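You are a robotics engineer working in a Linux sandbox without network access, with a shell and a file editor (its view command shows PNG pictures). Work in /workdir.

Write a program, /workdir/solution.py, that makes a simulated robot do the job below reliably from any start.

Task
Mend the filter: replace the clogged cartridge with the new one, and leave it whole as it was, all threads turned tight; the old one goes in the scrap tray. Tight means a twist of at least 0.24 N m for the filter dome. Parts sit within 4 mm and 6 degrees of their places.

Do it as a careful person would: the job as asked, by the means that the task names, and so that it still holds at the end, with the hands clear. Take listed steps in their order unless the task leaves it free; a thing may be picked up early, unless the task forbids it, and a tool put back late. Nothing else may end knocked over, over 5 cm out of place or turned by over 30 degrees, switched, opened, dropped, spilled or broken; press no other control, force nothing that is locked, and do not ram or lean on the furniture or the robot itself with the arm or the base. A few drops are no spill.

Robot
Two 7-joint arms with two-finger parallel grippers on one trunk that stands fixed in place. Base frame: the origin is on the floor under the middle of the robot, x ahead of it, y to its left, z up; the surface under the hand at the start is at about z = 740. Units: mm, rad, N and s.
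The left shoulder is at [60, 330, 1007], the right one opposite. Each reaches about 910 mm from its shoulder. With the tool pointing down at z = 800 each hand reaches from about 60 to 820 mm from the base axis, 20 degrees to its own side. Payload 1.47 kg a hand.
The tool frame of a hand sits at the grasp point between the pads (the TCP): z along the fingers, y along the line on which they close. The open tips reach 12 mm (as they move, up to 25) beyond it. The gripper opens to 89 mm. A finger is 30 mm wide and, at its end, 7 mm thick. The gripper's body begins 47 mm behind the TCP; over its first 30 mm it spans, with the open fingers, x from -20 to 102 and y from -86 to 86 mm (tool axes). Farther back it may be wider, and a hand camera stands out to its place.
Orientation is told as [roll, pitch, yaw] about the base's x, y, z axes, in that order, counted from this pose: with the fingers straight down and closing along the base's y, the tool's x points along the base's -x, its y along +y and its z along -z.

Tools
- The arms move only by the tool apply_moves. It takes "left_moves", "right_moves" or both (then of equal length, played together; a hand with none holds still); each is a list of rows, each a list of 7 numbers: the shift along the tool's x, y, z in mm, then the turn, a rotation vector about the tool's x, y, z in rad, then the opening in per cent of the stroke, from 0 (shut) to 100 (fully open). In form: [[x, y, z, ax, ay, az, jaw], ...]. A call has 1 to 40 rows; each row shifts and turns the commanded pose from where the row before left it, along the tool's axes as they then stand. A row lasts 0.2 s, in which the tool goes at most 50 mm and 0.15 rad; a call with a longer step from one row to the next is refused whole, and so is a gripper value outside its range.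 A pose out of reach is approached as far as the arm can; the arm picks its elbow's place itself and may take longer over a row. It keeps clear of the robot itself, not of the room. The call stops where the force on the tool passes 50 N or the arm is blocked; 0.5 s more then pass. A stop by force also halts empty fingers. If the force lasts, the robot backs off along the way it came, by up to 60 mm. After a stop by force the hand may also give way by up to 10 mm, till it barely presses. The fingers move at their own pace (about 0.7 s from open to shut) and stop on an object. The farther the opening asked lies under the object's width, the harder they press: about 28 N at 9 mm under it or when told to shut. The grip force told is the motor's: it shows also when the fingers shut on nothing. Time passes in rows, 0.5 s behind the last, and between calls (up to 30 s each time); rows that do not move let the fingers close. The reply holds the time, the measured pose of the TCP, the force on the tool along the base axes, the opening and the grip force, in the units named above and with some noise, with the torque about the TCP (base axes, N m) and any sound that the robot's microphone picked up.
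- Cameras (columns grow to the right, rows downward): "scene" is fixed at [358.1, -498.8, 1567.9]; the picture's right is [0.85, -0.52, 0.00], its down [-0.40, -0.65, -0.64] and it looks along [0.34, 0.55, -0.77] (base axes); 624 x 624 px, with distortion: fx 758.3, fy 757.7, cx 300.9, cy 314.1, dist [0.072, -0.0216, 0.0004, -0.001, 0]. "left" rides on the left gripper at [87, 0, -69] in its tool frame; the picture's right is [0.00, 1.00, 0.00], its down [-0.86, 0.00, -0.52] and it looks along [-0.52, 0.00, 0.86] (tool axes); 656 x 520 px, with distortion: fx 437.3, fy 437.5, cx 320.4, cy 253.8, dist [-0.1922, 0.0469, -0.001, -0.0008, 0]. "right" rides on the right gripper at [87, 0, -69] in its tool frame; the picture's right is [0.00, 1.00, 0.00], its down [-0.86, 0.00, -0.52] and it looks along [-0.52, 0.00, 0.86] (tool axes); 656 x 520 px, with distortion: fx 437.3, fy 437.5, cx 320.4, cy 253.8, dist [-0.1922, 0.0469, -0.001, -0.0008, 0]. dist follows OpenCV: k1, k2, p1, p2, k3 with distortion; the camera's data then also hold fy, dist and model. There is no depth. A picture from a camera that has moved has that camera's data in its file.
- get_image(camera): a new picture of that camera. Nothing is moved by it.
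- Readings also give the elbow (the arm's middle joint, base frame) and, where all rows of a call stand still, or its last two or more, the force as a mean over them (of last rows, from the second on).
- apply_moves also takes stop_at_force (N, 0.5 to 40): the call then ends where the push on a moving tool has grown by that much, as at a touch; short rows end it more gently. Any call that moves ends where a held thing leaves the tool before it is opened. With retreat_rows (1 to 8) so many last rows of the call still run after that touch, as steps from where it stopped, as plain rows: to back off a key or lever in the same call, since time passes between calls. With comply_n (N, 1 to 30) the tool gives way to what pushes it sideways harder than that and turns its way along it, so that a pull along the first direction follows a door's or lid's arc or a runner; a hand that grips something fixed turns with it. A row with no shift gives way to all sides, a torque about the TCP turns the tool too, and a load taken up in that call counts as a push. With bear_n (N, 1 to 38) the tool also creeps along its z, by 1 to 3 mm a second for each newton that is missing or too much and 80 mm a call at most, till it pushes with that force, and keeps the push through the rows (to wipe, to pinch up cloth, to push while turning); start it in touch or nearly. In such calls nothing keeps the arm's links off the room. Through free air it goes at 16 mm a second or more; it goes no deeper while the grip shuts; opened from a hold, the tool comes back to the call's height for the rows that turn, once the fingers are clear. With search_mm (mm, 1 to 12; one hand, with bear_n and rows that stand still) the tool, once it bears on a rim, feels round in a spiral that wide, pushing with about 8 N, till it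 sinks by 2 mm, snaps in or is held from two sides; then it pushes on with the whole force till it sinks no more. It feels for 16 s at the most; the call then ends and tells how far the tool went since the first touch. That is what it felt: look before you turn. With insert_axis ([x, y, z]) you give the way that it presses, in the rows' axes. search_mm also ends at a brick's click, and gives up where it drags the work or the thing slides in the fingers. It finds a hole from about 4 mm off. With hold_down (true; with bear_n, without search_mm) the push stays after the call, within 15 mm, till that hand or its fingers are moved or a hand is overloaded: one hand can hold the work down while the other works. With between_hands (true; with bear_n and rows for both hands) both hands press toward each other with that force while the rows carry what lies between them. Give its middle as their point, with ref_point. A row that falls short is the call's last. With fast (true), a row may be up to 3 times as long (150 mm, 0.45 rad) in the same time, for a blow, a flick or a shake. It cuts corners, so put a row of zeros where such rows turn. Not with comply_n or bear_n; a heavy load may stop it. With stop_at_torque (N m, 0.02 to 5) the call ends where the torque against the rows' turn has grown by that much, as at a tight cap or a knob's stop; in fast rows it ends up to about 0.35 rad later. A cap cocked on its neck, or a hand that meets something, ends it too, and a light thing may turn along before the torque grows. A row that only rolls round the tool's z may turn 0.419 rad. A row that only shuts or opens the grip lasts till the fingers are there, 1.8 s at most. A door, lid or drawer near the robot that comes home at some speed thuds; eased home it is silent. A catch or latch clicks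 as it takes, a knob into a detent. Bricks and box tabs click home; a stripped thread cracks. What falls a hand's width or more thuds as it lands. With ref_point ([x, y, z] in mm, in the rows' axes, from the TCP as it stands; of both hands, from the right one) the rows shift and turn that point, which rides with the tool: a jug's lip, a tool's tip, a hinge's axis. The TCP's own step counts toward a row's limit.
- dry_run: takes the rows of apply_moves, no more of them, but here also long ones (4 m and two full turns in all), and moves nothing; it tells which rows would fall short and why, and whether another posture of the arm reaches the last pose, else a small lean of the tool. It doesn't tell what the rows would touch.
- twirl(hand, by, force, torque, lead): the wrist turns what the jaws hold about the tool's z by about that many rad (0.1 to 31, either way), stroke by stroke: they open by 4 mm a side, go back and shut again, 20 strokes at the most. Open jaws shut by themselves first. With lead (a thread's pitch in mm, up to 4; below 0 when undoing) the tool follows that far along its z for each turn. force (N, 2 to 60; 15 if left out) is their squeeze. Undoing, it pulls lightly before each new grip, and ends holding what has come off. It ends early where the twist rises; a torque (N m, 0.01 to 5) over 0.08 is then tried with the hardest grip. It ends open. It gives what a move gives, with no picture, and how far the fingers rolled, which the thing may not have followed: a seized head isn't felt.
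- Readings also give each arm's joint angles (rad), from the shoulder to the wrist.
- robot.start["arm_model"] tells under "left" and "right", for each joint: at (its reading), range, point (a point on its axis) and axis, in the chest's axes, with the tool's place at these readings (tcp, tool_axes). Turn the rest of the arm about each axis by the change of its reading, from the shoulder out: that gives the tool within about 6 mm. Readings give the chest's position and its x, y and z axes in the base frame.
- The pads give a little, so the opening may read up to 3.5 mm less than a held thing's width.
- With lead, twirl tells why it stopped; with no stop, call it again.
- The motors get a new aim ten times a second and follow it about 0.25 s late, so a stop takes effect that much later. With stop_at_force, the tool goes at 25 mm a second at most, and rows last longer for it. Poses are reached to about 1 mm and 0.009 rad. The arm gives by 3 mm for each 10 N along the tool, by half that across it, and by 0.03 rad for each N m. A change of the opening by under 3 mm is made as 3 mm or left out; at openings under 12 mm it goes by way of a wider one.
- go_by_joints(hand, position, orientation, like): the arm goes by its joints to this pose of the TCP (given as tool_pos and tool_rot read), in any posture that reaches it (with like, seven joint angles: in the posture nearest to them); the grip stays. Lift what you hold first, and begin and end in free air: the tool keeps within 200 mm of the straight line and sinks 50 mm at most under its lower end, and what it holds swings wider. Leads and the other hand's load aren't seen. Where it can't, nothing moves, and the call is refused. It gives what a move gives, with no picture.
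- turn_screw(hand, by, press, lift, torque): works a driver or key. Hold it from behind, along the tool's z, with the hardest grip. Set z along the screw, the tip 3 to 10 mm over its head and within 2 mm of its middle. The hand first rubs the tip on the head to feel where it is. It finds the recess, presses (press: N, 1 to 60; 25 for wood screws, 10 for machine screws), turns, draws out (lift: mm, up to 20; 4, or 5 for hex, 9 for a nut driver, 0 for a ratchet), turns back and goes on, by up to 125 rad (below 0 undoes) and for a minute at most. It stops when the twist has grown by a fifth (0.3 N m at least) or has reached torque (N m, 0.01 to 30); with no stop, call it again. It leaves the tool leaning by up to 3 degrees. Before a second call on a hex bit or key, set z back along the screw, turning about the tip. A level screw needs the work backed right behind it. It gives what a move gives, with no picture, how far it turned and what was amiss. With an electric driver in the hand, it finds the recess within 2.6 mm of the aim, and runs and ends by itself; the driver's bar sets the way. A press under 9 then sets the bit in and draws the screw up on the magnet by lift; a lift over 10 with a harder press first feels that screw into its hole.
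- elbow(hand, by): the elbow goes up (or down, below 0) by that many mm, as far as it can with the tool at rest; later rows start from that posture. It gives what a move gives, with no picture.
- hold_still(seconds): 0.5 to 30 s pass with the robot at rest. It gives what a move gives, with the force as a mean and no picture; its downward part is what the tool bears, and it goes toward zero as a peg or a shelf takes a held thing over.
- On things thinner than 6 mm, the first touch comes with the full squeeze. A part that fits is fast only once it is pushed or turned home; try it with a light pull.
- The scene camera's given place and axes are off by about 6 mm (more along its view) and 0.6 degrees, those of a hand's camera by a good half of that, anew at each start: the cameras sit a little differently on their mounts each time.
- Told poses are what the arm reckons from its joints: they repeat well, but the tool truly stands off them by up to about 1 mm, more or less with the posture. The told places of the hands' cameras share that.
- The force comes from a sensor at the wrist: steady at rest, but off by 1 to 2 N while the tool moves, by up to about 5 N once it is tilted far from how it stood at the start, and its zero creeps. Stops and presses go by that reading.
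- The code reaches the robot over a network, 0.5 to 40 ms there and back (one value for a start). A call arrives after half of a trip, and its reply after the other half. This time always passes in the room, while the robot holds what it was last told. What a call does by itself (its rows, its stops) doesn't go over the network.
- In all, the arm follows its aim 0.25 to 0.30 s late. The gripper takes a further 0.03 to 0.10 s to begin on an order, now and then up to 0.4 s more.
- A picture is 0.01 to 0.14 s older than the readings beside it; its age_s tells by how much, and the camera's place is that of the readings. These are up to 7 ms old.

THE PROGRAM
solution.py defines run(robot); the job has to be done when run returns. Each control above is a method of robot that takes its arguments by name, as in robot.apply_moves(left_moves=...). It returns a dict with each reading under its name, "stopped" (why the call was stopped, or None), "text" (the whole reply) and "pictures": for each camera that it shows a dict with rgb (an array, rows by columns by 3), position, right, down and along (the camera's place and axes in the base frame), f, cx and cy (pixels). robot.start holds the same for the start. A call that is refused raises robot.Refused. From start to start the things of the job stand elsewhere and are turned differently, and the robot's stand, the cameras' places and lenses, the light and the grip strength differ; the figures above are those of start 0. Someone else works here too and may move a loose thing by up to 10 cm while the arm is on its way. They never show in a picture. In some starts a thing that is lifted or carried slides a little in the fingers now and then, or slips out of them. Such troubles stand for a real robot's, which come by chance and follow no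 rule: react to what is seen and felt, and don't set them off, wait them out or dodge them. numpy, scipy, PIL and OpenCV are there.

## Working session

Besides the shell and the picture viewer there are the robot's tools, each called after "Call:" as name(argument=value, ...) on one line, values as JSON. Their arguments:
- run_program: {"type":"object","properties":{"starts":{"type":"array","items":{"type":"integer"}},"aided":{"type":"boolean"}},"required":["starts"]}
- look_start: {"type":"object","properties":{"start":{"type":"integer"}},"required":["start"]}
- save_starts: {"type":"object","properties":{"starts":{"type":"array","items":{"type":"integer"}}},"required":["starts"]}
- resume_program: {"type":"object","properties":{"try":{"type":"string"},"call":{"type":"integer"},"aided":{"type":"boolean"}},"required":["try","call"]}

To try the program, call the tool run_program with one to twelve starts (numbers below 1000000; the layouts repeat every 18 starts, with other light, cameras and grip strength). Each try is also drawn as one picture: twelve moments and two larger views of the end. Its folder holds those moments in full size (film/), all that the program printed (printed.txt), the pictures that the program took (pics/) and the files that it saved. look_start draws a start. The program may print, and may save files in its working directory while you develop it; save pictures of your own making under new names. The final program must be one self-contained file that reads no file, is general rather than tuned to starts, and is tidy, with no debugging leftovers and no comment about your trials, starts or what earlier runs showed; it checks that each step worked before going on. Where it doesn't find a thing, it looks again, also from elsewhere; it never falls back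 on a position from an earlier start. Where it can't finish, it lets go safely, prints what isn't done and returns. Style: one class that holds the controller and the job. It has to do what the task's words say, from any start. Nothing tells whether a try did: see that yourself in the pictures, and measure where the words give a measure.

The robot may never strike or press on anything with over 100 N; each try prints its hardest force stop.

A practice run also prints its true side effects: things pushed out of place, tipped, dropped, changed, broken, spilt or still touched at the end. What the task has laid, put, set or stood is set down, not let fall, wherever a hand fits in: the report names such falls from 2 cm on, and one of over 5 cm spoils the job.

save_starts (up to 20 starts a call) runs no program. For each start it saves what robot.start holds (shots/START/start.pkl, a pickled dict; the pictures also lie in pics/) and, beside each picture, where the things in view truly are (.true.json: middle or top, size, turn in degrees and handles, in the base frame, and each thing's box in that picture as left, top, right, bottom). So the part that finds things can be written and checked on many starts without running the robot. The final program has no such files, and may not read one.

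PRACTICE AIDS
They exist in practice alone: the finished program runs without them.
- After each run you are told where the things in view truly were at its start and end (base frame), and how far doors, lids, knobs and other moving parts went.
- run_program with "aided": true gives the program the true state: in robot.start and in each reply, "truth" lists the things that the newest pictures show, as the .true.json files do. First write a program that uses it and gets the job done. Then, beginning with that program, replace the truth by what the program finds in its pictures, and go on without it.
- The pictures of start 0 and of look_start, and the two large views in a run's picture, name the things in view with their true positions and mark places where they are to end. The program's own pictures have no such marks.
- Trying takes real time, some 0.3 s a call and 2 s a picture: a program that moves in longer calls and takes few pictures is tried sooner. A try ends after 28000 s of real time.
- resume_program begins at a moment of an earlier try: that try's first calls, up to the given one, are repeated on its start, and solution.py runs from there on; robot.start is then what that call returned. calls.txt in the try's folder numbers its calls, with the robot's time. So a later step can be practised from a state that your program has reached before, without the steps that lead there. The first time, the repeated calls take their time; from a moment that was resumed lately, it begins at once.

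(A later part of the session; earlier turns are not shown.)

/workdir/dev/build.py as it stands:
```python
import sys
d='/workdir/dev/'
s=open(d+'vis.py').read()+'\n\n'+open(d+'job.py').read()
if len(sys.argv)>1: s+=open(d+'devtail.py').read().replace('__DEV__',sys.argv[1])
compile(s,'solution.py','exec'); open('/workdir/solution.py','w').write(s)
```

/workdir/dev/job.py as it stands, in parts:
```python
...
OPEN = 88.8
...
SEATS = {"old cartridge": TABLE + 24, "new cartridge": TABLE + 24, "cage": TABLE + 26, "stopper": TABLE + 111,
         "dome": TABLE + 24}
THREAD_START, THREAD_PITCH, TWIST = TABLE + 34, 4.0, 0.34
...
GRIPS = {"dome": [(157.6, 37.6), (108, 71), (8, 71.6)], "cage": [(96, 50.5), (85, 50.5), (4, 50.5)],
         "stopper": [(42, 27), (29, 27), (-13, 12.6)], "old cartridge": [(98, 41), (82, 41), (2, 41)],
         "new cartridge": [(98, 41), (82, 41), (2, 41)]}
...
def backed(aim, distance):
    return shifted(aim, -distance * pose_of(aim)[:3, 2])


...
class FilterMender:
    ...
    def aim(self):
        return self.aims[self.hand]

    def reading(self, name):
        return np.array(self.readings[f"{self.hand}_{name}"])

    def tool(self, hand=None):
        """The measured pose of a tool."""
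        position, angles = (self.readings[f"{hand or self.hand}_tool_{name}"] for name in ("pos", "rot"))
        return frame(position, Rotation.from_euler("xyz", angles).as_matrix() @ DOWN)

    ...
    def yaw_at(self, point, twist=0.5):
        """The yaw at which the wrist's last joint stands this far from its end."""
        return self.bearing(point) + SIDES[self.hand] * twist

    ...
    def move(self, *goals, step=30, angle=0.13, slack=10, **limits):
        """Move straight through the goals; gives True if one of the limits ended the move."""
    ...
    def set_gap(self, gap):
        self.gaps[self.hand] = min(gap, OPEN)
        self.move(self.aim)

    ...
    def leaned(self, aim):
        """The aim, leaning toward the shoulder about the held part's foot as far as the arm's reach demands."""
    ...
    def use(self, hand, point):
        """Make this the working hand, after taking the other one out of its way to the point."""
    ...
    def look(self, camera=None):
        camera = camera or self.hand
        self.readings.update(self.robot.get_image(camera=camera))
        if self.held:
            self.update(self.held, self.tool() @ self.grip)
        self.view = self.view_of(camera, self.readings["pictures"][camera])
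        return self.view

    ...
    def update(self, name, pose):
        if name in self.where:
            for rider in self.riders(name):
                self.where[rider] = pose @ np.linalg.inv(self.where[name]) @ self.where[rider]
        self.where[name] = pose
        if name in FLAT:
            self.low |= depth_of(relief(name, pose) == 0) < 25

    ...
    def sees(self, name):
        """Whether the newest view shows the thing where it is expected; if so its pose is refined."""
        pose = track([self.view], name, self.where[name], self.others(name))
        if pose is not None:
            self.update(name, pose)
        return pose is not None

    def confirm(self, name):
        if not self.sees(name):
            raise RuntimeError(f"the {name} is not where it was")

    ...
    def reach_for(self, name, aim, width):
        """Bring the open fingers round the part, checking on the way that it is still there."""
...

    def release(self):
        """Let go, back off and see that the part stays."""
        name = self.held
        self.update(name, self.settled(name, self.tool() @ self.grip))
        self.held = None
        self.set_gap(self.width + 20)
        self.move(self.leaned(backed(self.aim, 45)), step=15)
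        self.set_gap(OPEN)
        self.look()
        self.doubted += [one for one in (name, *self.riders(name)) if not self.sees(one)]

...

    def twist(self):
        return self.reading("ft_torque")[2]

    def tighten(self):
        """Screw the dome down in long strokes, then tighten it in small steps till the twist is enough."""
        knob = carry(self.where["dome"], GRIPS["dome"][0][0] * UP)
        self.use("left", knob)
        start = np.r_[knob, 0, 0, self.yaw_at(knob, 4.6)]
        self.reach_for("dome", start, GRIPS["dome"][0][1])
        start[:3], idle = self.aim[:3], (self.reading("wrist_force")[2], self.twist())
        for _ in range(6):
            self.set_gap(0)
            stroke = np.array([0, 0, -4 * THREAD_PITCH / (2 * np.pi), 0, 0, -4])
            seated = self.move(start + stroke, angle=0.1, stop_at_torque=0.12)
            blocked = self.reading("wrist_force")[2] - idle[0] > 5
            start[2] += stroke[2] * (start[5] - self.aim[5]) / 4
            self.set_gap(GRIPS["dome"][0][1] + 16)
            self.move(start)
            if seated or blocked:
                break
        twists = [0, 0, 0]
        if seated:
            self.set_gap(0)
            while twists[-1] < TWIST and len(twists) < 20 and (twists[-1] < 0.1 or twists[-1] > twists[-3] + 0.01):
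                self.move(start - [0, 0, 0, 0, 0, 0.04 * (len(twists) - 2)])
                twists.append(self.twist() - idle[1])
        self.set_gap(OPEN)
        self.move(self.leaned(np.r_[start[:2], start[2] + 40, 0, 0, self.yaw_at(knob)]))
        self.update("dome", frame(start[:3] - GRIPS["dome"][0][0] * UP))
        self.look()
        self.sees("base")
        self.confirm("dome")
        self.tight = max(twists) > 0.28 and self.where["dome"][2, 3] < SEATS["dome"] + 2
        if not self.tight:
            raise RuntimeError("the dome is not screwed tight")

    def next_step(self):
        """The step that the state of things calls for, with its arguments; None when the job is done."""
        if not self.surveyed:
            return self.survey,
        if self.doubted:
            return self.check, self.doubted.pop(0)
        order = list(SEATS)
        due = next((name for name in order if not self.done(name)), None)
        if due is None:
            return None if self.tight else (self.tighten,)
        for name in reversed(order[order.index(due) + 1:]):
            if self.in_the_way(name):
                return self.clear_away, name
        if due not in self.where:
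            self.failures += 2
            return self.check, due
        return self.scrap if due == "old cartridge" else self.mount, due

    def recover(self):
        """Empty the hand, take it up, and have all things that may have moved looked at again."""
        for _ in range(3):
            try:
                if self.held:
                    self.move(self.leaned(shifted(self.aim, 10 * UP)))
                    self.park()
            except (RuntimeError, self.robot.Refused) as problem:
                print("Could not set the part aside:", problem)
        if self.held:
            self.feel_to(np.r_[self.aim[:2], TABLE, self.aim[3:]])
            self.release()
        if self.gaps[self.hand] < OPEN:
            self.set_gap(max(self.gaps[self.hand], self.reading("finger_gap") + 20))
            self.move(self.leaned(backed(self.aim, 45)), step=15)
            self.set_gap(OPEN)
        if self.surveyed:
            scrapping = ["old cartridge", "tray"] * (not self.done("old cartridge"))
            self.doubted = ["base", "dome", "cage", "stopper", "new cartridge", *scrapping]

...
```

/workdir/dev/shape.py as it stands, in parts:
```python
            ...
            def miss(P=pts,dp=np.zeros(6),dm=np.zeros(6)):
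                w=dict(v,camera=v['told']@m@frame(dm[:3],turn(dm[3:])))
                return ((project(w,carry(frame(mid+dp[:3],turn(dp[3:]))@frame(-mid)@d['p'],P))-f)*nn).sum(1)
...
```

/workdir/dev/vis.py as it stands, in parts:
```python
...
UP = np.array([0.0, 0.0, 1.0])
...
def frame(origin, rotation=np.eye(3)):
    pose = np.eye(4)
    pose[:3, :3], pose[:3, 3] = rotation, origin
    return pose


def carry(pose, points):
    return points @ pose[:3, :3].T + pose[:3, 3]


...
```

Call:
run_program(starts=[1], aided=true)

```text
start 1: the program ran to its end; ended at 134 s after 63 calls; force stops 0; side effects: none; picture: runs/019_start1/film.png
truly, at the start (base frame, mm): water filter middle [520.0, -99.0, 810.0], turned -65.0 degrees; new cartridge middle [569.0, 188.0, 794.0], turned 96.0 degrees; cartridge cage middle [493.0, -61.0, 816.0], turned -65.0 degrees; filter dome middle [493.0, -61.0, 841.0], turned -65.0 degrees; clogged cartridge middle [493.0, -61.0, 814.0], turned -65.0 degrees; scrap top [644.0, -402.0, 744.0], turned -115.0 degrees; steel dish middle [569.0, 188.0, 745.0], turned -84.0 degrees; scrap tray middle [644.0, -402.0, 760.0], turned -115.0 degrees
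truly, at the end (base frame, mm): water filter middle [520.0, -99.0, 810.0], turned -65.0 degrees; new cartridge middle [569.0, 188.0, 794.0], turned 96.0 degrees; cartridge cage middle [493.0, -61.0, 816.0], turned -65.0 degrees; filter dome middle [493.0, -61.0, 841.0], turned -65.0 degrees; clogged cartridge middle [493.0, -61.0, 814.0], turned -65.0 degrees; scrap top [644.0, -402.0, 744.0], turned -115.0 degrees; steel dish middle [569.0, 188.0, 745.0], turned -84.0 degrees; filter leaflet middle [832.0, 26.0, 873.0], turned -83.0 degrees; scrap tray middle [644.0, -402.0, 760.0], turned -115.0 degrees
7.2] err [-0.  -0.4 -0.3] [0.0, 0.0, 0.0] [150.0, 244.7, 1278.0]
feel cmd [ 146.4 -103.6 -109.2] err [-0.  0.  0.] [0.002, 0.001, 0.0] [151.0, 244.1, 1277.2]
up6 cmd [ 146.4 -103.6 -103.2] err [ 0.3 -0.2  0. ] [0.0, 0.0, 0.0] [150.0, 245.1, 1277.2]
turn cmd [ 146.4 -103.6 -103.2] err [-0.2 -0.1 -0.1] [0.0, 0.0, -2.482] [130.9, 211.0, 1271.0]
still cmd [ 146.4 -103.6 -103.2] err [-0.2  0.  -0.1] [0.0, 0.0, -2.484] [130.9, 211.0, 1271.0]
back cmd [ 146.4 -103.6 -103.2] err [-0.3  0.  -0.2] [0.0, -0.002, 0.0] [150.0, 246.1, 1277.9]
still cmd [ 146.4 -103.6 -103.2] err [-0.2  0.   0. ] [0.0, -0.002, 0.002] [150.0, 246.1, 1277.9]
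turn cmd [ 146.4 -103.6 -103.2] err [ 0.5 -0.2 -0.1] [0.001, -0.002, -2.483] [133.1, 212.9, 1270.9]
still cmd [ 146.4 -103.6 -103.2] err [ 0.5 -0.2  0. ] [0.001, -0.002, -2.483] [133.1, 212.9, 1270.9]
back cmd [ 146.4 -103.6 -103.2] err [-0.3 -0.5 -0.1] [-0.002, -0.002, 0.002] [151.0, 248.1, 1278.0]
still cmd [ 146.4 -103.6 -103.2] err [-0.2 -0.2 -0.2] [-0.002, -0.002, 0.004] [151.0, 248.1, 1278.0]
turn cmd [ 146.4 -103.6 -103.2] err [ 0.1  0.5 -0.4] [0.002, -0.002, -2.484] [130.9, 212.1, 1271.0]
still cmd [ 146.4 -103.6 -103.2] err [ 0.1  0.4 -0.4] [0.002, -0.002, -2.485] [130.9, 212.1, 1271.0]
back cmd [ 146.4 -103.6 -103.2] err [0.6 0.4 0.1] [-0.001, -0.002, -0.004] [151.2, 246.9, 1278.1]
still cmd [ 146.4 -103.6 -103.2] err [0.4 0.3 0.1] [-0.001, -0.002, -0.002] [151.2, 246.9, 1278.1]
turn cmd [ 146.4 -103.6 -103.2] err [-0.1 -0.3  0.3] [0.002, 0.0, -2.481] [131.9, 213.2, 1271.1]
still cmd [ 146.4 -103.6 -103.2] err [-0.  -0.4  0.2] [0.002, 0.0, -2.481] [131.9, 213.2, 1271.1]
back cmd [ 146.4 -103.6 -103.2] err [-0.   0.  -0.5] [-0.002, 0.0, 0.002] [150.9, 246.9, 1278.2]
still cmd [ 146.4 -103.6 -103.2] err [-0.2 -0.2 -0.5] [-0.002, 0.0, 0.004] [150.9, 246.9, 1278.2]
xy.6 cmd [ 145.8 -103.  -103.2] err [-0.   0.3 -0.3] [-0.002, 0.0, 0.004] [150.1, 247.0, 1277.9]
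xy.6 cmd [ 145.2 -102.4 -103.2] err [ 0.6 -0.3 -0.4] [-0.002, 0.0, 0.004] [150.1, 247.0, 1277.9]
xy.6 cmd [ 144.6 -101.8 -103.2] err [-0.1 -0.1 -0.1] [-0.002, 0.0, 0.004] [150.0, 248.0, 1279.1]
xy.6 cmd [ 144.  -101.2 -103.2] err [ 0.4  0.1 -0.1] [-0.002, 0.0, 0.004] [148.8, 249.1, 1279.1]
xy.6 cmd [ 143.4 -100.6 -103.2] err [-0.2  0.   0. ] [-0.002, 0.0, 0.004] [148.1, 250.1, 1280.0]
xy.6 cmd [ 142.8 -100.  -103.2] err [ 0.4 -0.6 -0.1] [-0.002, 0.0, 0.004] [148.1, 250.1, 1280.0]
up cmd [ 142.8 -100.   -83.2] err [ 0.1 -0.2 -0.1] [-0.002, 0.0, 0.004] [146.0, 252.9, 1280.9]
```

```bash
cd /workdir && cat runs/019_start1/printed.txt
```

```text
big cmd [ 150. -100. -100.] err [-0.3 -0.1 -0.4] [0.0, 0.0, 0.0] [150.9, 244.9, 1276.9]
x.6 cmd [ 149.4 -100.  -100. ] err [ 0.4  0.  -0.6] [0.0, 0.0, 0.0] [150.9, 244.9, 1276.9]
x.6 cmd [ 148.8 -100.  -100. ] err [-0.  -0.2 -0.4] [0.0, 0.0, 0.0] [151.0, 245.9, 1277.9]
x.6 cmd [ 148.2 -100.  -100. ] err [ 0.7 -0.2 -0.5] [0.0, 0.0, 0.0] [151.0, 245.9, 1277.9]
x.6 cmd [ 147.6 -100.  -100. ] err [ 0.3  0.4 -0.3] [0.0, 0.0, 0.0] [150.0, 246.8, 1277.8]
x.6 cmd [ 147. -100. -100.] err [ 0.9  0.4 -0.3] [0.0, 0.0, 0.0] [150.0, 246.8, 1277.8]
x.6 cmd [ 146.4 -100.  -100. ] err [ 0.5 -0.2 -0.4] [0.0, 0.0, 0.0] [150.1, 247.0, 1278.9]
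y.6 cmd [ 146.4  -99.4 -100. ] err [ 0.5 -0.8 -0.5] [0.0, 0.0, 0.0] [150.0, 246.8, 1277.9]
y.6 cmd [ 146.4  -98.8 -100. ] err [-0.  -0.3 -0.4] [0.0, 0.0, 0.0] [148.8, 247.9, 1278.9]
y.6 cmd [ 146.4  -98.2 -100. ] err [-0.2  0.1 -0.3] [0.0, 0.0, 0.0] [148.8, 247.9, 1278.9]
y.6 cmd [ 146.4  -97.6 -100. ] err [-0.2 -0.5 -0.3] [0.0, 0.0, 0.0] [148.8, 247.9, 1278.9]
y.6 cmd [ 146.4  -97.  -100. ] err [ 0.5  0.3 -0.4] [0.0, 0.0, 0.0] [149.1, 249.0, 1278.8]
y.6 cmd [ 146.4  -96.4 -100. ] err [ 0.5 -0.4 -0.5] [0.0, 0.0, 0.0] [149.1, 249.0, 1278.8]
y-1.2 cmd [ 146.4  -97.6 -100. ] err [-0.2 -0.5 -0.6] [0.0, 0.0, 0.0] [149.0, 248.0, 1279.0]
y-1.2 cmd [ 146.4  -98.8 -100. ] err [ 0.3 -0.4 -0.6] [0.0, 0.0, 0.0] [149.0, 248.0, 1279.0]
y-1.2 cmd [ 146.4 -100.  -100. ] err [-0.  -0.6 -0.1] [0.0, 0.0, 0.0] [149.1, 247.0, 1279.1]
y-1.2 cmd [ 146.4 -101.2 -100. ] err [ 0.3 -0.2 -0.1] [0.0, 0.0, 0.0] [149.9, 246.8, 1277.7]
y-1.2 cmd [ 146.4 -102.4 -100. ] err [0.6 0.2 0. ] [0.0, 0.0, 0.0] [150.1, 245.9, 1278.0]
y-1.2 cmd [ 146.4 -103.6 -100. ] err [ 0.2 -0.1  0. ] [0.0, 0.0, 0.0] [150.1, 245.9, 1278.0]
z.8 cmd [ 146.4 -103.6 -100.8] err [-0.   0.1 -0.3] [0.0, 0.0, 0.0] [150.1, 245.9, 1278.0]
z.8 cmd [ 146.4 -103.6 -101.6] err [-0.   0.   0.6] [0.0, 0.0, 0.0] [150.1, 245.9, 1278.0]
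z.8 cmd [ 146.4 -103.6 -102.4] err [0.3 0.3 0.4] [0.0, 0.0, 0.0] [151.2, 245.2, 1278.1]
z.8 cmd [ 146.4 -103.6 -103.2] err [0.1 0.1 0.1] [0.0, 0.0, 0.0] [151.2, 245.2, 1278.1]
up cmd [ 146.4 -103.6  -83.2] err [-0.1  0.2  0.3] [0.0, 0.0, 0.0] [148.9, 247.9, 1279.1]
down cmd [ 146.4 -103.6 -103.2] err [-0.3 -0.1 -0.4] [0.0, 0.001, 0.0] [151.2, 245.9, 1277.9]
up cmd [ 146.4 -103.6  -83.2] err [-0.5 -0.3  0.1] [0.0, 0.0, 0.0] [149.0, 249.1, 1279.1]
down cmd [ 146.4 -103.6 -103.2] err [-0.1  0.1 -0.1] [0.0, 0.0, 0.0] [151.1, 246.1, 1278.1]
up cmd [ 146.4 -103.6  -83.2] err [-0.  -0.2  0. ] [0.0, 0.0, 0.0] [150.0, 248.8, 1279.0]
down cmd [ 146.4 -103.6 -103.2] err [0.2 0.1 0.2] [0.0, 0.0, 0.0] [151.9, 247.0, 1277.9]
up cmd [ 146.4 -103.6  -83.2] err [-0.1  0.3  0.4] [0.0, 0.0, 0.0] [150.1, 250.0, 1279.1]
down cmd [ 146.4 -103.6 -103.2] err [-0.1  0.   0.4] [0.0, 0.0, 0.0] [149.0, 244.0, 1278.1]
up6 cmd [ 146.4 -103.6  -97.2] err [-0.4  0.1 -0.5] [0.0, 0.0, 0.0] [149.0, 245.0, 1278.3]
feel cmd [ 146.4 -103.6 -109.2] err [-0.2 -0.3 -0.3] [0.0, 0.001, 0.0] [149.9, 243.1, 1277.0]
up6 cmd [ 146.4 -103.6 -103.2] err [-0.1 -0.1  0. ] [0.0, 0.0, 0.0] [150.0, 243.9, 1277.0]
up6 cmd [ 146.4 -103.6  -97.2] err [-0.2 -0.3  0. ] [0.0, 0.0, 0.0] [149.1, 245.2, 1278.2]
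feel cmd [ 146.4 -103.6 -109.2] err [-0.2 -0.4 -0.1] [0.002, 0.001, 0.0] [151.0, 242.8, 1277.0]
up6 cmd [ 146.4 -103.6 -103.2] err [-0.1 -0.5  0.1] [0.0, 0.0, 0.0] [150.1, 243.9, 1277.0]
up6 cmd [ 146.4 -103.6  -97.2] err [-0.  -0.4 -0.3] [0.0, 0.0, 0.0] [150.0, 244.7, 1278.0]
feel cmd [ 146.4 -103.6 -109.2] err [-0.  0.  0.] [0.002, 0.001, 0.0] [151.0, 244.1, 1277.2]
up6 cmd [ 146.4 -103.6 -103.2] err [ 0.3 -0.2  0. ] [0.0, 0.0, 0.0] [150.0, 245.1, 1277.2]
turn cmd [ 146.4 -103.6 -103.2] err [-0.2 -0.1 -0.1] [0.0, 0.0, -2.482] [130.9, 211.0, 1271.0]
still cmd [ 146.4 -103.6 -103.2] err [-0.2  0.  -0.1] [0.0, 0.0, -2.484] [130.9, 211.0, 1271.0]
back cmd [ 146.4 -103.6 -103.2] err [-0.3  0.  -0.2] [0.0, -0.002, 0.0] [150.0, 246.1, 1277.9]
still cmd [ 146.4 -103.6 -103.2] err [-0.2  0.   0. ] [0.0, -0.002, 0.002] [150.0, 246.1, 1277.9]
turn cmd [ 146.4 -103.6 -103.2] err [ 0.5 -0.2 -0.1] [0.001, -0.002, -2.483] [133.1, 212.9, 1270.9]
still cmd [ 146.4 -103.6 -103.2] err [ 0.5 -0.2  0. ] [0.001, -0.002, -2.483] [133.1, 212.9, 1270.9]
back cmd [ 146.4 -103.6 -103.2] err [-0.3 -0.5 -0.1] [-0.002, -0.002, 0.002] [151.0, 248.1, 1278.0]
still cmd [ 146.4 -103.6 -103.2] err [-0.2 -0.2 -0.2] [-0.002, -0.002, 0.004] [151.0, 248.1, 1278.0]
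turn cmd [ 146.4 -103.6 -103.2] err [ 0.1  0.5 -0.4] [0.002, -0.002, -2.484] [130.9, 212.1, 1271.0]
still cmd [ 146.4 -103.6 -103.2] err [ 0.1  0.4 -0.4] [0.002, -0.002, -2.485] [130.9, 212.1, 1271.0]
back cmd [ 146.4 -103.6 -103.2] err [0.6 0.4 0.1] [-0.001, -0.002, -0.004] [151.2, 246.9, 1278.1]
still cmd [ 146.4 -103.6 -103.2] err [0.4 0.3 0.1] [-0.001, -0.002, -0.002] [151.2, 246.9, 1278.1]
turn cmd [ 146.4 -103.6 -103.2] err [-0.1 -0.3  0.3] [0.002, 0.0, -2.481] [131.9, 213.2, 1271.1]
still cmd [ 146.4 -103.6 -103.2] err [-0.  -0.4  0.2] [0.002, 0.0, -2.481] [131.9, 213.2, 1271.1]
back cmd [ 146.4 -103.6 -103.2] err [-0.   0.  -0.5] [-0.002, 0.0, 0.002] [150.9, 246.9, 1278.2]
still cmd [ 146.4 -103.6 -103.2] err [-0.2 -0.2 -0.5] [-0.002, 0.0, 0.004] [150.9, 246.9, 1278.2]
xy.6 cmd [ 145.8 -103.  -103.2] err [-0.   0.3 -0.3] [-0.002, 0.0, 0.004] [150.1, 247.0, 1277.9]
xy.6 cmd [ 145.2 -102.4 -103.2] err [ 0.6 -0.3 -0.4] [-0.002, 0.0, 0.004] [150.1, 247.0, 1277.9]
xy.6 cmd [ 144.6 -101.8 -103.2] err [-0.1 -0.1 -0.1] [-0.002, 0.0, 0.004] [150.0, 248.0, 1279.1]
xy.6 cmd [ 144.  -101.2 -103.2] err [ 0.4  0.1 -0.1] [-0.002, 0.0, 0.004] [148.8, 249.1, 1279.1]
xy.6 cmd [ 143.4 -100.6 -103.2] err [-0.2  0.   0. ] [-0.002, 0.0, 0.004] [148.1, 250.1, 1280.0]
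xy.6 cmd [ 142.8 -100.  -103.2] err [ 0.4 -0.6 -0.1] [-0.002, 0.0, 0.004] [148.1, 250.1, 1280.0]
up cmd [ 142.8 -100.   -83.2] err [ 0.1 -0.2 -0.1] [-0.002, 0.0, 0.004] [146.0, 252.9, 1280.9]
```

```bash
cd /workdir && python3 - <<'E'
s=open('dev/job.py').read()
old=s[s.index("    def twist(self):"):s.index("    def next_step(self):")]
new='''    def twist(self):
        return self.reading("ft_torque")[2]

    def run_down(self):
        """Screw the dome down in long strokes; gives True once it meets its seat."""
        idle, yaw = self.reading("wrist_force")[2], self.aim[5]
        stroke = np.array([0, 0, -4 * THREAD_PITCH / (2 * np.pi), 0, 0, -4])
        for _ in range(6):
            self.set_gap(0)
            seated = self.move(self.aim + stroke, angle=0.1, stop_at_torque=0.12)
            blocked = self.reading("wrist_force")[2] - idle > 6
            self.set_gap(GRIPS["dome"][0][1] + 16)
            self.move(np.r_[self.aim[:5], yaw])
            if seated or blocked:
                break
        return seated

    def nip_up(self):
        """Turn on in small steps till the twist is enough or grows no more; gives the highest twist."""
        idle, twists = self.twist(), [0, 0, 0]
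        self.set_gap(0)
        while twists[-1] < TWIST and len(twists) < 20 and (twists[-1] < 0.1 or twists[-1] > twists[-3] + 0.01):
            self.move(self.aim - [0, 0, 0, 0, 0, 0.04])
            twists.append(self.twist() - idle)
        return max(twists)

    def tighten(self):
        knob = carry(self.where["dome"], GRIPS["dome"][0][0] * UP)
        self.use("left", knob)
        self.reach_for("dome", np.r_[knob, 0, 0, self.yaw_at(knob, 4.6)], GRIPS["dome"][0][1])
        twist = self.nip_up() if self.run_down() else 0
        self.update("dome", frame(self.tool()[:3, 3] - GRIPS["dome"][0][0] * UP))
        self.back_off()
        self.look()
        self.sees("base")
        self.confirm("dome")
        self.tight = twist > 0.28 and self.where["dome"][2, 3] < SEATS["dome"] + 2
        if not self.tight:
            raise RuntimeError("the dome is not screwed tight")

'''
s=s.replace(old,new)
s=s.replace('''    def release(self):
        """Let go, back off and see that the part stays."""''','''    def back_off(self):
        self.set_gap(max(self.gaps[self.hand], self.reading("finger_gap") + 20))
        self.move(self.leaned(backed(self.aim, 45)), step=15, slack=30)
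        self.set_gap(OPEN)

    def release(self):
        """Let go, back off and see that the part stays."""''')
s=s.replace('''        self.set_gap(self.width + 20)
        self.move(self.leaned(backed(self.aim, 45)), step=15)
        self.set_gap(OPEN)
        self.look()''','''        self.back_off()
        self.look()''')
s=s.replace('''            self.set_gap(max(self.gaps[self.hand], self.reading("finger_gap") + 20))
            self.move(self.leaned(backed(self.aim, 45)), step=15)
            self.set_gap(OPEN)
        if self.surveyed:''','''            self.back_off()
        if self.surveyed:''')
open('dev/job.py','w').write(s)
E
python3 dev/build.py "dict(verbose=1,trace=['tighten'])"
cat > dev/rep.sh <<'E'
#!/bin/bash
# brief report of a run number
for d in /workdir/runs/$1_start*; do echo "== $(basename $d)"; grep -E "Trouble|Could not|mended|Not done|CRASH|Error|False|real|DROP|heard|cmd.*miss.*XX|\[[0-9]+ (apply|dry|twirl)" $d/printed.txt | grep -v -E "push on the tool|torque grew|come off its" | cut -c1-${2:-190}; grep STEP $d/printed.txt | awk '{s=$1":"$4; for(i=5;i<=NF;i++) s=s" "$i; printf "%s, ", s} END {print ""}' | sed 's/cartridge/c/g; s/clear_away/clr/g'; grep "  twist" $d/printed.txt | awk '{printf "%s ", $4} END {print ""}'; done
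E
chmod +x dev/rep.sh
```

```text
(no output)
```

Call:
run_program(starts=[2,3,4,5,11,13], aided=true)

```text
start 2: the program ran to its end; ended at 482 s after 212 calls; force stops 0; side effects: none; picture: runs/020_start2/film.png
truly, at the start (base frame, mm): water filter middle [577.0, 86.0, 810.0], turned -126.0 degrees; new cartridge middle [672.0, 311.0, 794.0], turned 123.0 degrees; cartridge cage middle [597.0, 128.0, 816.0], turned -126.0 degrees; filter dome middle [597.0, 128.0, 841.0], turned -126.0 degrees; clogged cartridge middle [597.0, 128.0, 814.0], turned -126.0 degrees; scrap top [729.0, -235.0, 744.0], turned -82.0 degrees; steel dish middle [672.0, 311.0, 745.0], turned -57.0 degrees
truly, at the end (base frame, mm): water filter middle [577.0, 87.0, 810.0], turned -126.0 degrees; new cartridge middle [597.0, 129.0, 814.0], turned 105.0 degrees; cartridge cage middle [597.0, 129.0, 816.0], turned -127.0 degrees; filter dome middle [597.0, 129.0, 841.0], turned 63.0 degrees; clogged cartridge middle [729.0, -235.0, 794.0], turned 173.0 degrees; scrap top [729.0, -235.0, 744.0], turned -82.0 degrees; bottom letter boxes door middle [597.0, -556.0, 1070.0], turned to 0.0 degrees (shut 0.0, open 105.0); network plug middle [616.0, -388.0, 746.0], turned 90.0 degrees; network plug middle [616.0, -432.0, 746.0], turned 90.0 degrees; power plug middle [618.0, -488.0, 745.0], turned 90.0 degrees; power plug middle [618.0, -532.0, 745.0], turned 90.0 degrees; scrap tray middle [729.0, -235.0, 760.0], turned -82.0 degrees; blue network lead middle [748.0, -410.0, 743.0]; black power lead middle [748.0, -510.0, 742.0]
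truly, parts that move: bottom letter boxes door turns from 0 (shut) to 105 (open) degrees: 0 at the start, 0 to 0 on the way, 0 at the end

start 3: the program ran to its end; ended at 435 s after 190 calls; force stops 0; side effects: none; picture: runs/020_start3/film.png
truly, at the start (base frame, mm): water filter middle [565.0, 40.0, 810.0], turned -75.0 degrees; new cartridge middle [571.0, 286.0, 794.0], turned 86.0 degrees; cartridge cage middle [545.0, 83.0, 816.0], turned -75.0 degrees; filter dome middle [545.0, 83.0, 841.0], turned -75.0 degrees; clogged cartridge middle [545.0, 83.0, 814.0], turned -75.0 degrees; scrap top [577.0, -300.0, 744.0], turned -66.0 degrees; scrap tray middle [577.0, -300.0, 760.0], turned -66.0 degrees
truly, at the end (base frame, mm): water filter middle [565.0, 41.0, 810.0], turned -75.0 degrees; new cartridge middle [545.0, 83.0, 814.0], turned 64.0 degrees; cartridge cage middle [544.0, 83.0, 816.0], turned -74.0 degrees; filter dome middle [545.0, 83.0, 841.0], turned 113.0 degrees; clogged cartridge middle [578.0, -301.0, 794.0], turned -112.0 degrees; scrap top [577.0, -300.0, 744.0], turned -66.0 degrees; scrap tray middle [577.0, -300.0, 760.0], turned -66.0 degrees; bottom letter boxes door middle [547.0, -606.0, 1070.0], turned to 0.0 degrees (shut 0.0, open 105.0); network plug middle [566.0, -438.0, 746.0], turned 90.0 degrees; network plug middle [566.0, -482.0, 746.0], turned 90.0 degrees; steel dish middle [571.0, 286.0, 745.0], turned -94.0 degrees; power plug middle [568.0, -538.0, 745.0], turned 90.0 degrees; blue network lead middle [698.0, -460.0, 743.0]; power plug middle [568.0, -582.0, 745.0], turned 90.0 degrees
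truly, parts that move: bottom letter boxes door turns from 0 (shut) to 105 (open) degrees: 0 at the start, 0 to 0 on the way, 0 at the end

start 4: the program ran to its end; ended at 520 s after 239 calls; force stops 0; side effects: none; picture: runs/020_start4/film.png
truly, at the start (base frame, mm): water filter middle [715.0, 23.0, 810.0], turned -64.0 degrees; new cartridge middle [718.0, 298.0, 794.0], turned 72.0 degrees; cartridge cage middle [687.0, 61.0, 816.0], turned -64.0 degrees; filter dome middle [687.0, 61.0, 841.0], turned -64.0 degrees; clogged cartridge middle [687.0, 61.0, 814.0], turned -64.0 degrees; scrap top [645.0, -262.0, 744.0], turned -117.0 degrees
truly, at the end (base frame, mm): water filter middle [715.0, 24.0, 810.0], turned -64.0 degrees; new cartridge middle [688.0, 62.0, 814.0], turned 51.0 degrees; cartridge cage middle [687.0, 61.0, 816.0], turned -69.0 degrees; filter dome middle [687.0, 62.0, 841.0], turned 123.0 degrees; clogged cartridge middle [647.0, -262.0, 794.0], turned -114.0 degrees; scrap top [645.0, -262.0, 744.0], turned -117.0 degrees; network plug middle [616.0, -438.0, 746.0], turned 90.0 degrees; scrap tray middle [645.0, -262.0, 760.0], turned -117.0 degrees; network plug middle [616.0, -482.0, 746.0], turned 90.0 degrees; power plug middle [618.0, -538.0, 745.0], turned 90.0 degrees; power plug middle [618.0, -582.0, 745.0], turned 90.0 degrees; blue network lead middle [748.0, -460.0, 743.0]

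start 5: the program ran to its end; ended at 563 s after 259 calls; force stops 0; side effects: none; picture: runs/020_start5/film.png
truly, at the start (base frame, mm): water filter middle [644.0, 86.0, 810.0], turned -154.0 degrees; new cartridge middle [647.0, 359.0, 794.0], turned 125.0 degrees; cartridge cage middle [682.0, 113.0, 816.0], turned -154.0 degrees; filter dome middle [682.0, 113.0, 841.0], turned -154.0 degrees; clogged cartridge middle [682.0, 113.0, 814.0], turned -154.0 degrees; scrap top [629.0, -239.0, 744.0], turned -89.0 degrees
truly, at the end (base frame, mm): 
truly, parts that move: bottom letter boxes door turns from 0 (shut) to 105 (open) degrees: 0 at the start, 0 to 0 on the way, 0 at the end

start 11: the program ran to its end; ended at 438 s after 191 calls; force stops 0; side effects: none; picture: runs/020_start11/film.png
truly, at the start (base frame, mm): water filter middle [530.0, -31.0, 810.0], turned -148.0 degrees; new cartridge middle [600.0, 260.0, 794.0], turned 99.0 degrees; cartridge cage middle [564.0, 1.0, 816.0], turned -148.0 degrees; sealing stopper middle [564.0, 1.0, 865.0], turned -148.0 degrees; filter dome middle [564.0, 1.0, 841.0], turned -148.0 degrees; clogged cartridge middle [564.0, 1.0, 814.0], turned -148.0 degrees; scrap top [564.0, -277.0, 744.0], turned -118.0 degrees; scrap tray middle [564.0, -277.0, 760.0], turned -118.0 degrees; steel dish middle [600.0, 260.0, 745.0], turned -81.0 degrees
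truly, at the end (base frame, mm): water filter middle [530.0, -30.0, 810.0], turned -148.0 degrees; new cartridge middle [566.0, 1.0, 814.0], turned 72.0 degrees; cartridge cage middle [565.0, 0.0, 816.0], turned -144.0 degrees; sealing stopper middle [565.0, 0.0, 865.0], turned -145.0 degrees; filter dome middle [565.0, 1.0, 841.0], turned 43.0 degrees; clogged cartridge middle [565.0, -277.0, 794.0], turned -175.0 degrees; scrap top [564.0, -277.0, 744.0], turned -118.0 degrees; scrap tray middle [564.0, -277.0, 760.0], turned -118.0 degrees; bottom letter boxes door middle [547.0, -656.0, 1070.0], turned to 0.0 degrees (shut 0.0, open 105.0); network plug middle [566.0, -488.0, 746.0], turned 90.0 degrees; network plug middle [566.0, -532.0, 746.0], turned 90.0 degrees; power plug middle [568.0, -588.0, 745.0], turned 90.0 degrees; steel dish middle [600.0, 260.0, 745.0], turned -81.0 degrees; blue network lead middle [698.0, -510.0, 743.0]; power plug middle [568.0, -632.0, 745.0], turned 90.0 degrees; filter leaflet middle [832.0, -164.0, 873.0], turned -95.0 degrees
truly, parts that move: bottom letter boxes door turns from 0 (shut) to 105 (open) degrees: 0 at the start, 0 to 0 on the way, 0 at the end

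start 13: the program ran to its end; ended at 810 s after 438 calls; force stops 0; side effects: none; picture: runs/020_start13/film.png
truly, at the start (base frame, mm): water filter middle [683.0, 115.0, 810.0], turned -111.0 degrees; new cartridge middle [579.0, 395.0, 794.0], turned 74.0 degrees; cartridge cage middle [692.0, 162.0, 816.0], turned -111.0 degrees; sealing stopper middle [692.0, 162.0, 865.0], turned -111.0 degrees; filter dome middle [692.0, 162.0, 841.0], turned -111.0 degrees; clogged cartridge middle [692.0, 162.0, 814.0], turned -111.0 degrees; scrap top [627.0, -145.0, 744.0], turned -97.0 degrees; scrap tray middle [627.0, -145.0, 760.0], turned -97.0 degrees; network plug middle [566.0, -338.0, 746.0], turned 90.0 degrees; steel dish middle [579.0, 395.0, 745.0], turned -106.0 degrees; network plug middle [566.0, -382.0, 746.0], turned 90.0 degrees; bottom letter boxes door middle [547.0, -506.0, 1070.0], turned to 0.0 degrees (shut 0.0, open 105.0)
truly, at the end (base frame, mm): water filter middle [683.0, 116.0, 810.0], turned -111.0 degrees; new cartridge middle [692.0, 161.0, 814.0], turned 50.0 degrees; cartridge cage middle [692.0, 161.0, 816.0], turned 30.0 degrees; filter dome middle [535.0, 226.0, 816.0], turned -103.0 degrees; clogged cartridge middle [627.0, -146.0, 794.0], turned 122.0 degrees; scrap top [627.0, -145.0, 744.0], turned -97.0 degrees; bottom letter boxes door middle [547.0, -506.0, 1070.0], turned to 0.0 degrees (shut 0.0, open 105.0); network plug middle [566.0, -338.0, 746.0], turned 90.0 degrees; network plug middle [566.0, -382.0, 746.0], turned 90.0 degrees; power plug middle [568.0, -438.0, 745.0], turned 90.0 degrees; power plug middle [568.0, -482.0, 745.0], turned 90.0 degrees; blue network lead middle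 [698.0, -360.0, 743.0]; scrap tray middle [627.0, -145.0, 760.0], turned -97.0 degrees; black power lead middle [698.0, -460.0, 742.0]; steel dish middle [579.0, 395.0, 745.0], turned -106.0 degrees
truly, parts that move: bottom letter boxes door turns from 0 (shut) to 105 (open) degrees: 0 at the start, 0 to 0 on the way, 0 at the end
```

```bash
cd /workdir && dev/rep.sh 020
```

```text
== 020_start11
The filter is mended.
real 604 s cpu 15
0:survey, 25:clr dome, 48:clr cage, 67:scrap old c, 86:mount new c, 107:mount cage, 134:mount dome, 156:tighten, 190:end, 
-0.01 0.22 0.22 0.27 0.31 0.34 
== 020_start13
      [80 apply_moves] stopped in row 7 (left hand): the held thing left the tool; the commanded pose is now the measured one
Trouble: the old cartridge slipped out of the fingers
 184   371   pic54 sees cage False sh 0.26/0.31 ag 0.24 at [691.0, 162.1, 879.6] tilt 0.3 moved [0.0, 0.0, 0.0] ERR [20.2, 1.9, 22.2] tilt 0/24
 184   371   pic54 sees cage False sh 0.30/0.35 ag 0.24 at [677.1, 158.7, 880.7] tilt 8.7 moved [0.0, 0.0, 0.0] ERR [13.6, 0.3, 22.8] tilt 9/24
 184   371   pic54 sees cage False sh 0.25/0.27 ag 0.45 at [704.9, 165.5, 880.6] tilt 8.5 moved [0.0, 0.0, 0.0] ERR [26.7, 3.5, 22.7] tilt 8/24
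 184   371   pic54 sees cage False sh 0.25/0.37 ag 0.27 at [663.6, 155.4, 883.9] tilt 17.3 moved [0.0, 0.0, 0.0] ERR [7.3, -1.2, 24.3] tilt 17/24
 184   371   pic54 sees cage False sh 0.25/0.27 ag 0.38 at [718.5, 168.8, 883.7] tilt 17.1 moved [0.0, 0.0, 0.0] ERR [33.1, 5.1, 24.2] tilt 17/24
 184   371   pic54 sees cage False sh 0.27/0.27 ag 0.18 at [646.5, 151.2, 891.5] tilt 28.8 moved [0.0, 0.0, 0.0] ERR [-0.8, -3.2, 27.9] tilt 29/24
 184   371   pic54 sees cage False sh 0.22/0.26 ag 0.35 at [735.7, 172.9, 891.1] tilt 28.5 moved [0.0, 0.0, 0.0] ERR [41.2, 7.0, 27.6] tilt 29/24
 184   371   pic54 sees new cartridge False sh 0.29/0.31 ag 0.26 at [690.7, 160.7, 764.0] tilt 0.0 moved [0.0, 0.0, 0.0] ERR [-5.3, -3.3, -1.9] tilt 0/7
Trouble: the cage met something on its way in
 192   385   pic55 sees cage False sh 0.21/0.22 ag 0.38 at [499.2, 79.8, 756.1] tilt 0.3 moved [0.0, 0.0, 0.0] ERR [39.4, -4.3, 8.7] tilt 0/53
 192   385   pic55 sees cage False sh 0.21/0.25 ag 0.25 at [484.9, 80.0, 757.2] tilt 8.9 moved [0.0, 0.0, 0.0] ERR [32.7, -4.2, 9.3] tilt 9/53
 192   385   pic55 sees cage False sh 0.20/0.24 ag 0.32 at [513.5, 79.6, 757.0] tilt 8.3 moved [0.0, 0.0, 0.0] ERR [46.2, -4.4, 9.2] tilt 8/53
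 192   385   pic55 sees cage False sh 0.22/0.28 ag 0.28 at [470.9, 80.1, 760.5] tilt 17.5 moved [0.0, 0.0, 0.0] ERR [26.1, -4.2, 10.8] tilt 17/53
 192   385   pic55 sees cage False sh 0.24/0.24 ag 0.34 at [527.5, 79.5, 760.2] tilt 16.9 moved [0.0, 0.0, 0.0] ERR [52.8, -4.5, 10.6] tilt 17/53
 192   385   pic55 sees cage False sh 0.28/0.29 ag 0.32 at [453.3, 80.3, 768.1] tilt 28.9 moved [0.0, 0.0, 0.0] ERR [17.9, -4.1, 14.4] tilt 29/53
 192   385   pic55 sees cage False sh 0.21/0.21 ag 0.35 at [545.1, 79.3, 767.5] tilt 28.4 moved [0.0, 0.0, 0.0] ERR [61.1, -4.6, 14.1] tilt 28/53
 198   395   pic56 sees cage False sh 0.22/0.22 ag 0.07 at [499.6, 80.7, 732.4] tilt 0.0 moved [0.0, 0.0, 0.0] ERR [48.6, -17.3, 17.0] tilt 0/90
 198   395   pic56 sees stopper False sh 0.02/0.04 ag 0.09 at [498.9, 79.9, 817.3] tilt 0.0 moved [0.0, 0.0, 0.0] ERR [-45.1, 0.9, 77.2] tilt 0/180
 204   406   pic59 sees cage False sh 0.20/0.20 ag 0.07 at [499.6, 80.7, 732.4] tilt 0.0 moved [0.0, 0.0, 0.0] ERR [48.6, -17.3, 17.0] tilt 0/90
 216   434   pic65 sees stopper False sh 0.13/0.15 ag 0.00 at [484.7, 94.8, 766.0] tilt 90.1 moved [0.0, 0.0, 0.0] ERR [-45.4, 14.9, 12.0] tilt 90/180
      [222 apply_moves] left hand out of reach, approached as far as the arm can: row 15 (row 15: joint 1 at its end (1 is at the shoulder); short by 3.0 mm and 0.122 rad)
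Trouble: the left arm did not get there (out of reach)
 230   461   pic71 sees stopper False sh 0.15/0.16 ag 0.00 at [484.7, 95.1, 765.9] tilt 90.1 moved [0.0, 0.0, 0.0] ERR [-45.4, 15.2, 11.9] tilt 90/180
 247   499   pic79 sees cage False sh 0.65/0.80 ag 0.04 at [400.3, 100.7, 766.0] tilt 90.1 moved [0.0, 0.0, 0.0] ERR [-0.2, -0.7, -0.1] tilt 90/90
Trouble: the fingers missed the stopper
      [316 apply_moves] stopped in row 20 (left hand): the held thing left the tool; the commanded pose is now the measured one
Trouble: the stopper slipped out of the fingers
 328   623   pic100 sees stopper False sh 0.17/0.17 ag 0.00 at [691.4, 160.8, 851.0] tilt 0.0 moved [0.0, 0.0, 0.0] 
      [333 apply_moves] left hand out of reach, approached as far as the arm can: row 12 (row 12: joint 1 at its end (1 is at the shoulder); short by 3.0 mm and 0.105 rad)
Trouble: the left arm did not get there (out of reach)
 341   644   pic106 sees stopper False sh 0.15/0.18 ag 0.00 at [691.7, 160.6, 851.0] tilt 0.0 moved [0.0, 0.0, 0.0] 
      [346 apply_moves] left hand out of reach, approached as far as the arm can: row 12 (row 12: joint 1 at its end (1 is at the shoulder); short by 4.0 mm and 0.122 rad)
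Trouble: the left arm did not get there (out of reach)
 354   666   pic112 sees stopper False sh 0.15/0.18 ag 0.00 at [691.5, 160.7, 851.1] tilt 0.0 moved [0.0, 0.0, 0.0] 
      [359 apply_moves] left hand out of reach, approached as far as the arm can: row 12 (row 12: joint 1 at its end (1 is at the shoulder); short by 3.0 mm and 0.087 rad)
Trouble: the left arm did not get there (out of reach)
 367   688   pic118 sees stopper False sh 0.17/0.17 ag 0.00 at [691.2, 160.6, 851.1] tilt 0.0 moved [0.0, 0.0, 0.0] 
      [372 apply_moves] left hand out of reach, approached as far as the arm can: row 12 (row 12: joint 1 at its end (1 is at the shoulder); short by 3.0 mm and 0.105 rad)
Trouble: the left arm did not get there (out of reach)
 380   709   pic124 sees stopper False sh 0.15/0.17 ag 0.00 at [691.4, 160.7, 851.1] tilt 0.0 moved [0.0, 0.0, 0.0] 
      [385 apply_moves] left hand out of reach, approached as far as the arm can: row 12 (row 12: joint 1 at its end (1 is at the shoulder); short by 3.0 mm and 0.105 rad)
Trouble: the left arm did not get there (out of reach)
 393   731   pic130 sees stopper False sh 0.18/0.18 ag 0.00 at [691.4, 160.5, 851.0] tilt 0.0 moved [0.0, 0.0, 0.0] 
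      [398 apply_moves] left hand out of reach, approached as far as the arm can: row 12 (row 12: joint 1 at its end (1 is at the shoulder); short by 3.0 mm and 0.122 rad)
Trouble: the left arm did not get there (out of reach)
 406   752   pic136 sees stopper False sh 0.16/0.16 ag 0.00 at [691.3, 160.7, 851.0] tilt 0.0 moved [0.0, 0.0, 0.0] 
      [411 apply_moves] left hand out of reach, approached as far as the arm can: row 12 (row 12: joint 1 at its end (1 is at the shoulder); short by 3.0 mm and 0.105 rad)
Trouble: the left arm did not get there (out of reach)
 419   774   pic142 sees stopper False sh 0.18/0.18 ag 0.00 at [691.6, 160.7, 851.0] tilt 0.0 moved [0.0, 0.0, 0.0] 
      [424 apply_moves] left hand out of reach, approached as far as the arm can: row 12 (row 12: joint 1 at its end (1 is at the shoulder); short by 3.0 mm and 0.105 rad)
Trouble: the left arm did not get there (out of reach)
 432   796   pic148 sees stopper False sh 0.17/0.17 ag 0.00 at [691.2, 160.4, 851.0] tilt 0.0 moved [0.0, 0.0, 0.0] 
      [437 apply_moves] left hand out of reach, approached as far as the arm can: row 12 (row 12: joint 1 at its end (1 is at the shoulder); short by 3.0 mm and 0.105 rad)
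Trouble: the left arm did not get there (out of reach)
Not done: the stopper is not in its place; the dome is not in its place; the dome is not tight
real 895 s cpu 62
0:survey, 25:clr dome, 45:clr cage, 66:scrap old c, 84:check base, 86:check dome, 88:check cage, 91:check stopper, 93:check new c, 95:check old c, 105:check tray, 108:scrap old c, 128:scrap old c, 149:mount new c, 171:mount cage, 198:check base, 200:check dome, 202:check cage, 214:check stopper, 222:check base, 224:check dome, 226:check cage, 228:check stopper, 240:check new c, 242:mount cage, 261:mount cage, 284:mount stopper, 296:check base, 298:check dome, 300:check cage, 302:check stopper, 304:check new c, 304:mount stopper, 320:check base, 322:check dome, 324:check cage, 326:check stopper, 333:check base, 335:check dome, 337:check cage, 339:check stopper, 346:check base, 348:check dome, 350:check cage, 352:check stopper, 359:check base, 361:check dome, 363:check cage, 365:check stopper, 372:check base, 374:check dome, 376:check cage, 378:check stopper, 385:check base, 387:check dome, 389:check cage, 391:check stopper, 398:check base, 400:check dome, 402:check cage, 404:check stopper, 411:check base, 413:check dome, 415:check cage, 417:check stopper, 424:check base, 426:check dome, 428:check cage, 430:check stopper, 

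== 020_start2
The filter is mended.
real 652 s cpu 17
0:survey, 25:clr dome, 47:clr cage, 68:scrap old c, 86:scrap old c, 106:mount new c, 129:mount cage, 156:mount dome, 179:tighten, 211:end, 
0.0 0.15 0.17 0.2 0.25 0.28 0.35 
== 020_start3
The filter is mended.
real 605 s cpu 15
0:survey, 25:clr dome, 48:clr cage, 69:scrap old c, 91:mount new c, 111:mount cage, 134:mount dome, 158:tighten, 189:end, 
0.0 0.19 0.22 0.25 0.28 0.32 0.37 
== 020_start4
      [140 apply_moves] stopped in row 7 (left hand): the held thing left the tool; the commanded pose is now the measured one
Trouble: the cage slipped out of the fingers
The filter is mended.
real 684 s cpu 24
0:survey, 25:clr dome, 46:clr cage, 64:scrap old c, 83:scrap old c, 103:mount new c, 126:mount cage, 144:check base, 146:check dome, 149:check cage, 159:check stopper, 161:check new c, 163:mount cage, 186:mount dome, 207:tighten, 238:end, 
0.01 0.19 0.22 0.25 0.3 0.35 0.36 
== 020_start5
      [97 apply_moves] stopped in row 6 (right hand): the held thing left the tool; the commanded pose is now the measured one
Trouble: the old cartridge slipped out of the fingers
 137   307   pic44 sees old cartridge False sh 0.52/0.70 ag 0.00 at [469.7, -119.8, 755.4] tilt 0.2 moved [0.0, 0.0, 0.0] ERR [0.5, -1.9, 1.5] tilt 0/180
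 137   307   pic44 sees old cartridge False sh 0.45/0.51 ag 0.00 at [459.4, -112.4, 757.6] tilt 8.6 moved [0.0, 0.0, 0.0] ERR [-3.7, 1.1, 3.1] tilt 9/180
 137   307   pic44 sees old cartridge False sh 0.15/0.65 ag 0.00 at [480.1, -127.3, 755.1] tilt 8.6 moved [0.0, 0.0, 0.0] ERR [4.9, -5.1, 0.7] tilt 9/180
 137   307   pic44 sees old cartridge False sh 0.39/0.66 ag 0.48 at [449.4, -105.2, 761.7] tilt 17.1 moved [0.0, 0.0, 0.0] ERR [-7.7, 4.0, 5.5] tilt 17/180
 137   307   pic44 sees old cartridge False sh 0.24/0.26 ag 0.00 at [490.5, -134.8, 756.8] tilt 17.2 moved [0.0, 0.0, 0.0] ERR [9.4, -8.2, 0.6] tilt 17/180
 137   307   pic44 sees old cartridge False sh 0.40/0.65 ag 0.00 at [437.2, -96.4, 769.8] tilt 28.6 moved [0.0, 0.0, 0.0] ERR [-12.5, 7.4, 9.8] tilt 29/180
 137   307   pic44 sees old cartridge False sh 0.19/0.28 ag 0.00 at [503.8, -144.4, 761.9] tilt 28.7 moved [0.0, 0.0, 0.0] ERR [15.2, -12.4, 1.8] tilt 29/180
The filter is mended.
real 749 s cpu 25
0:survey, 25:clr dome, 46:clr cage, 64:scrap old c, 82:scrap old c, 101:check base, 104:check dome, 106:check cage, 108:check stopper, 110:check new c, 112:check old c, 123:check tray, 125:scrap old c, 143:scrap old c, 162:mount new c, 183:mount cage, 206:mount dome, 226:tighten, 258:end, 
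-0.01 0.2 0.22 0.28 0.31 0.33 
```

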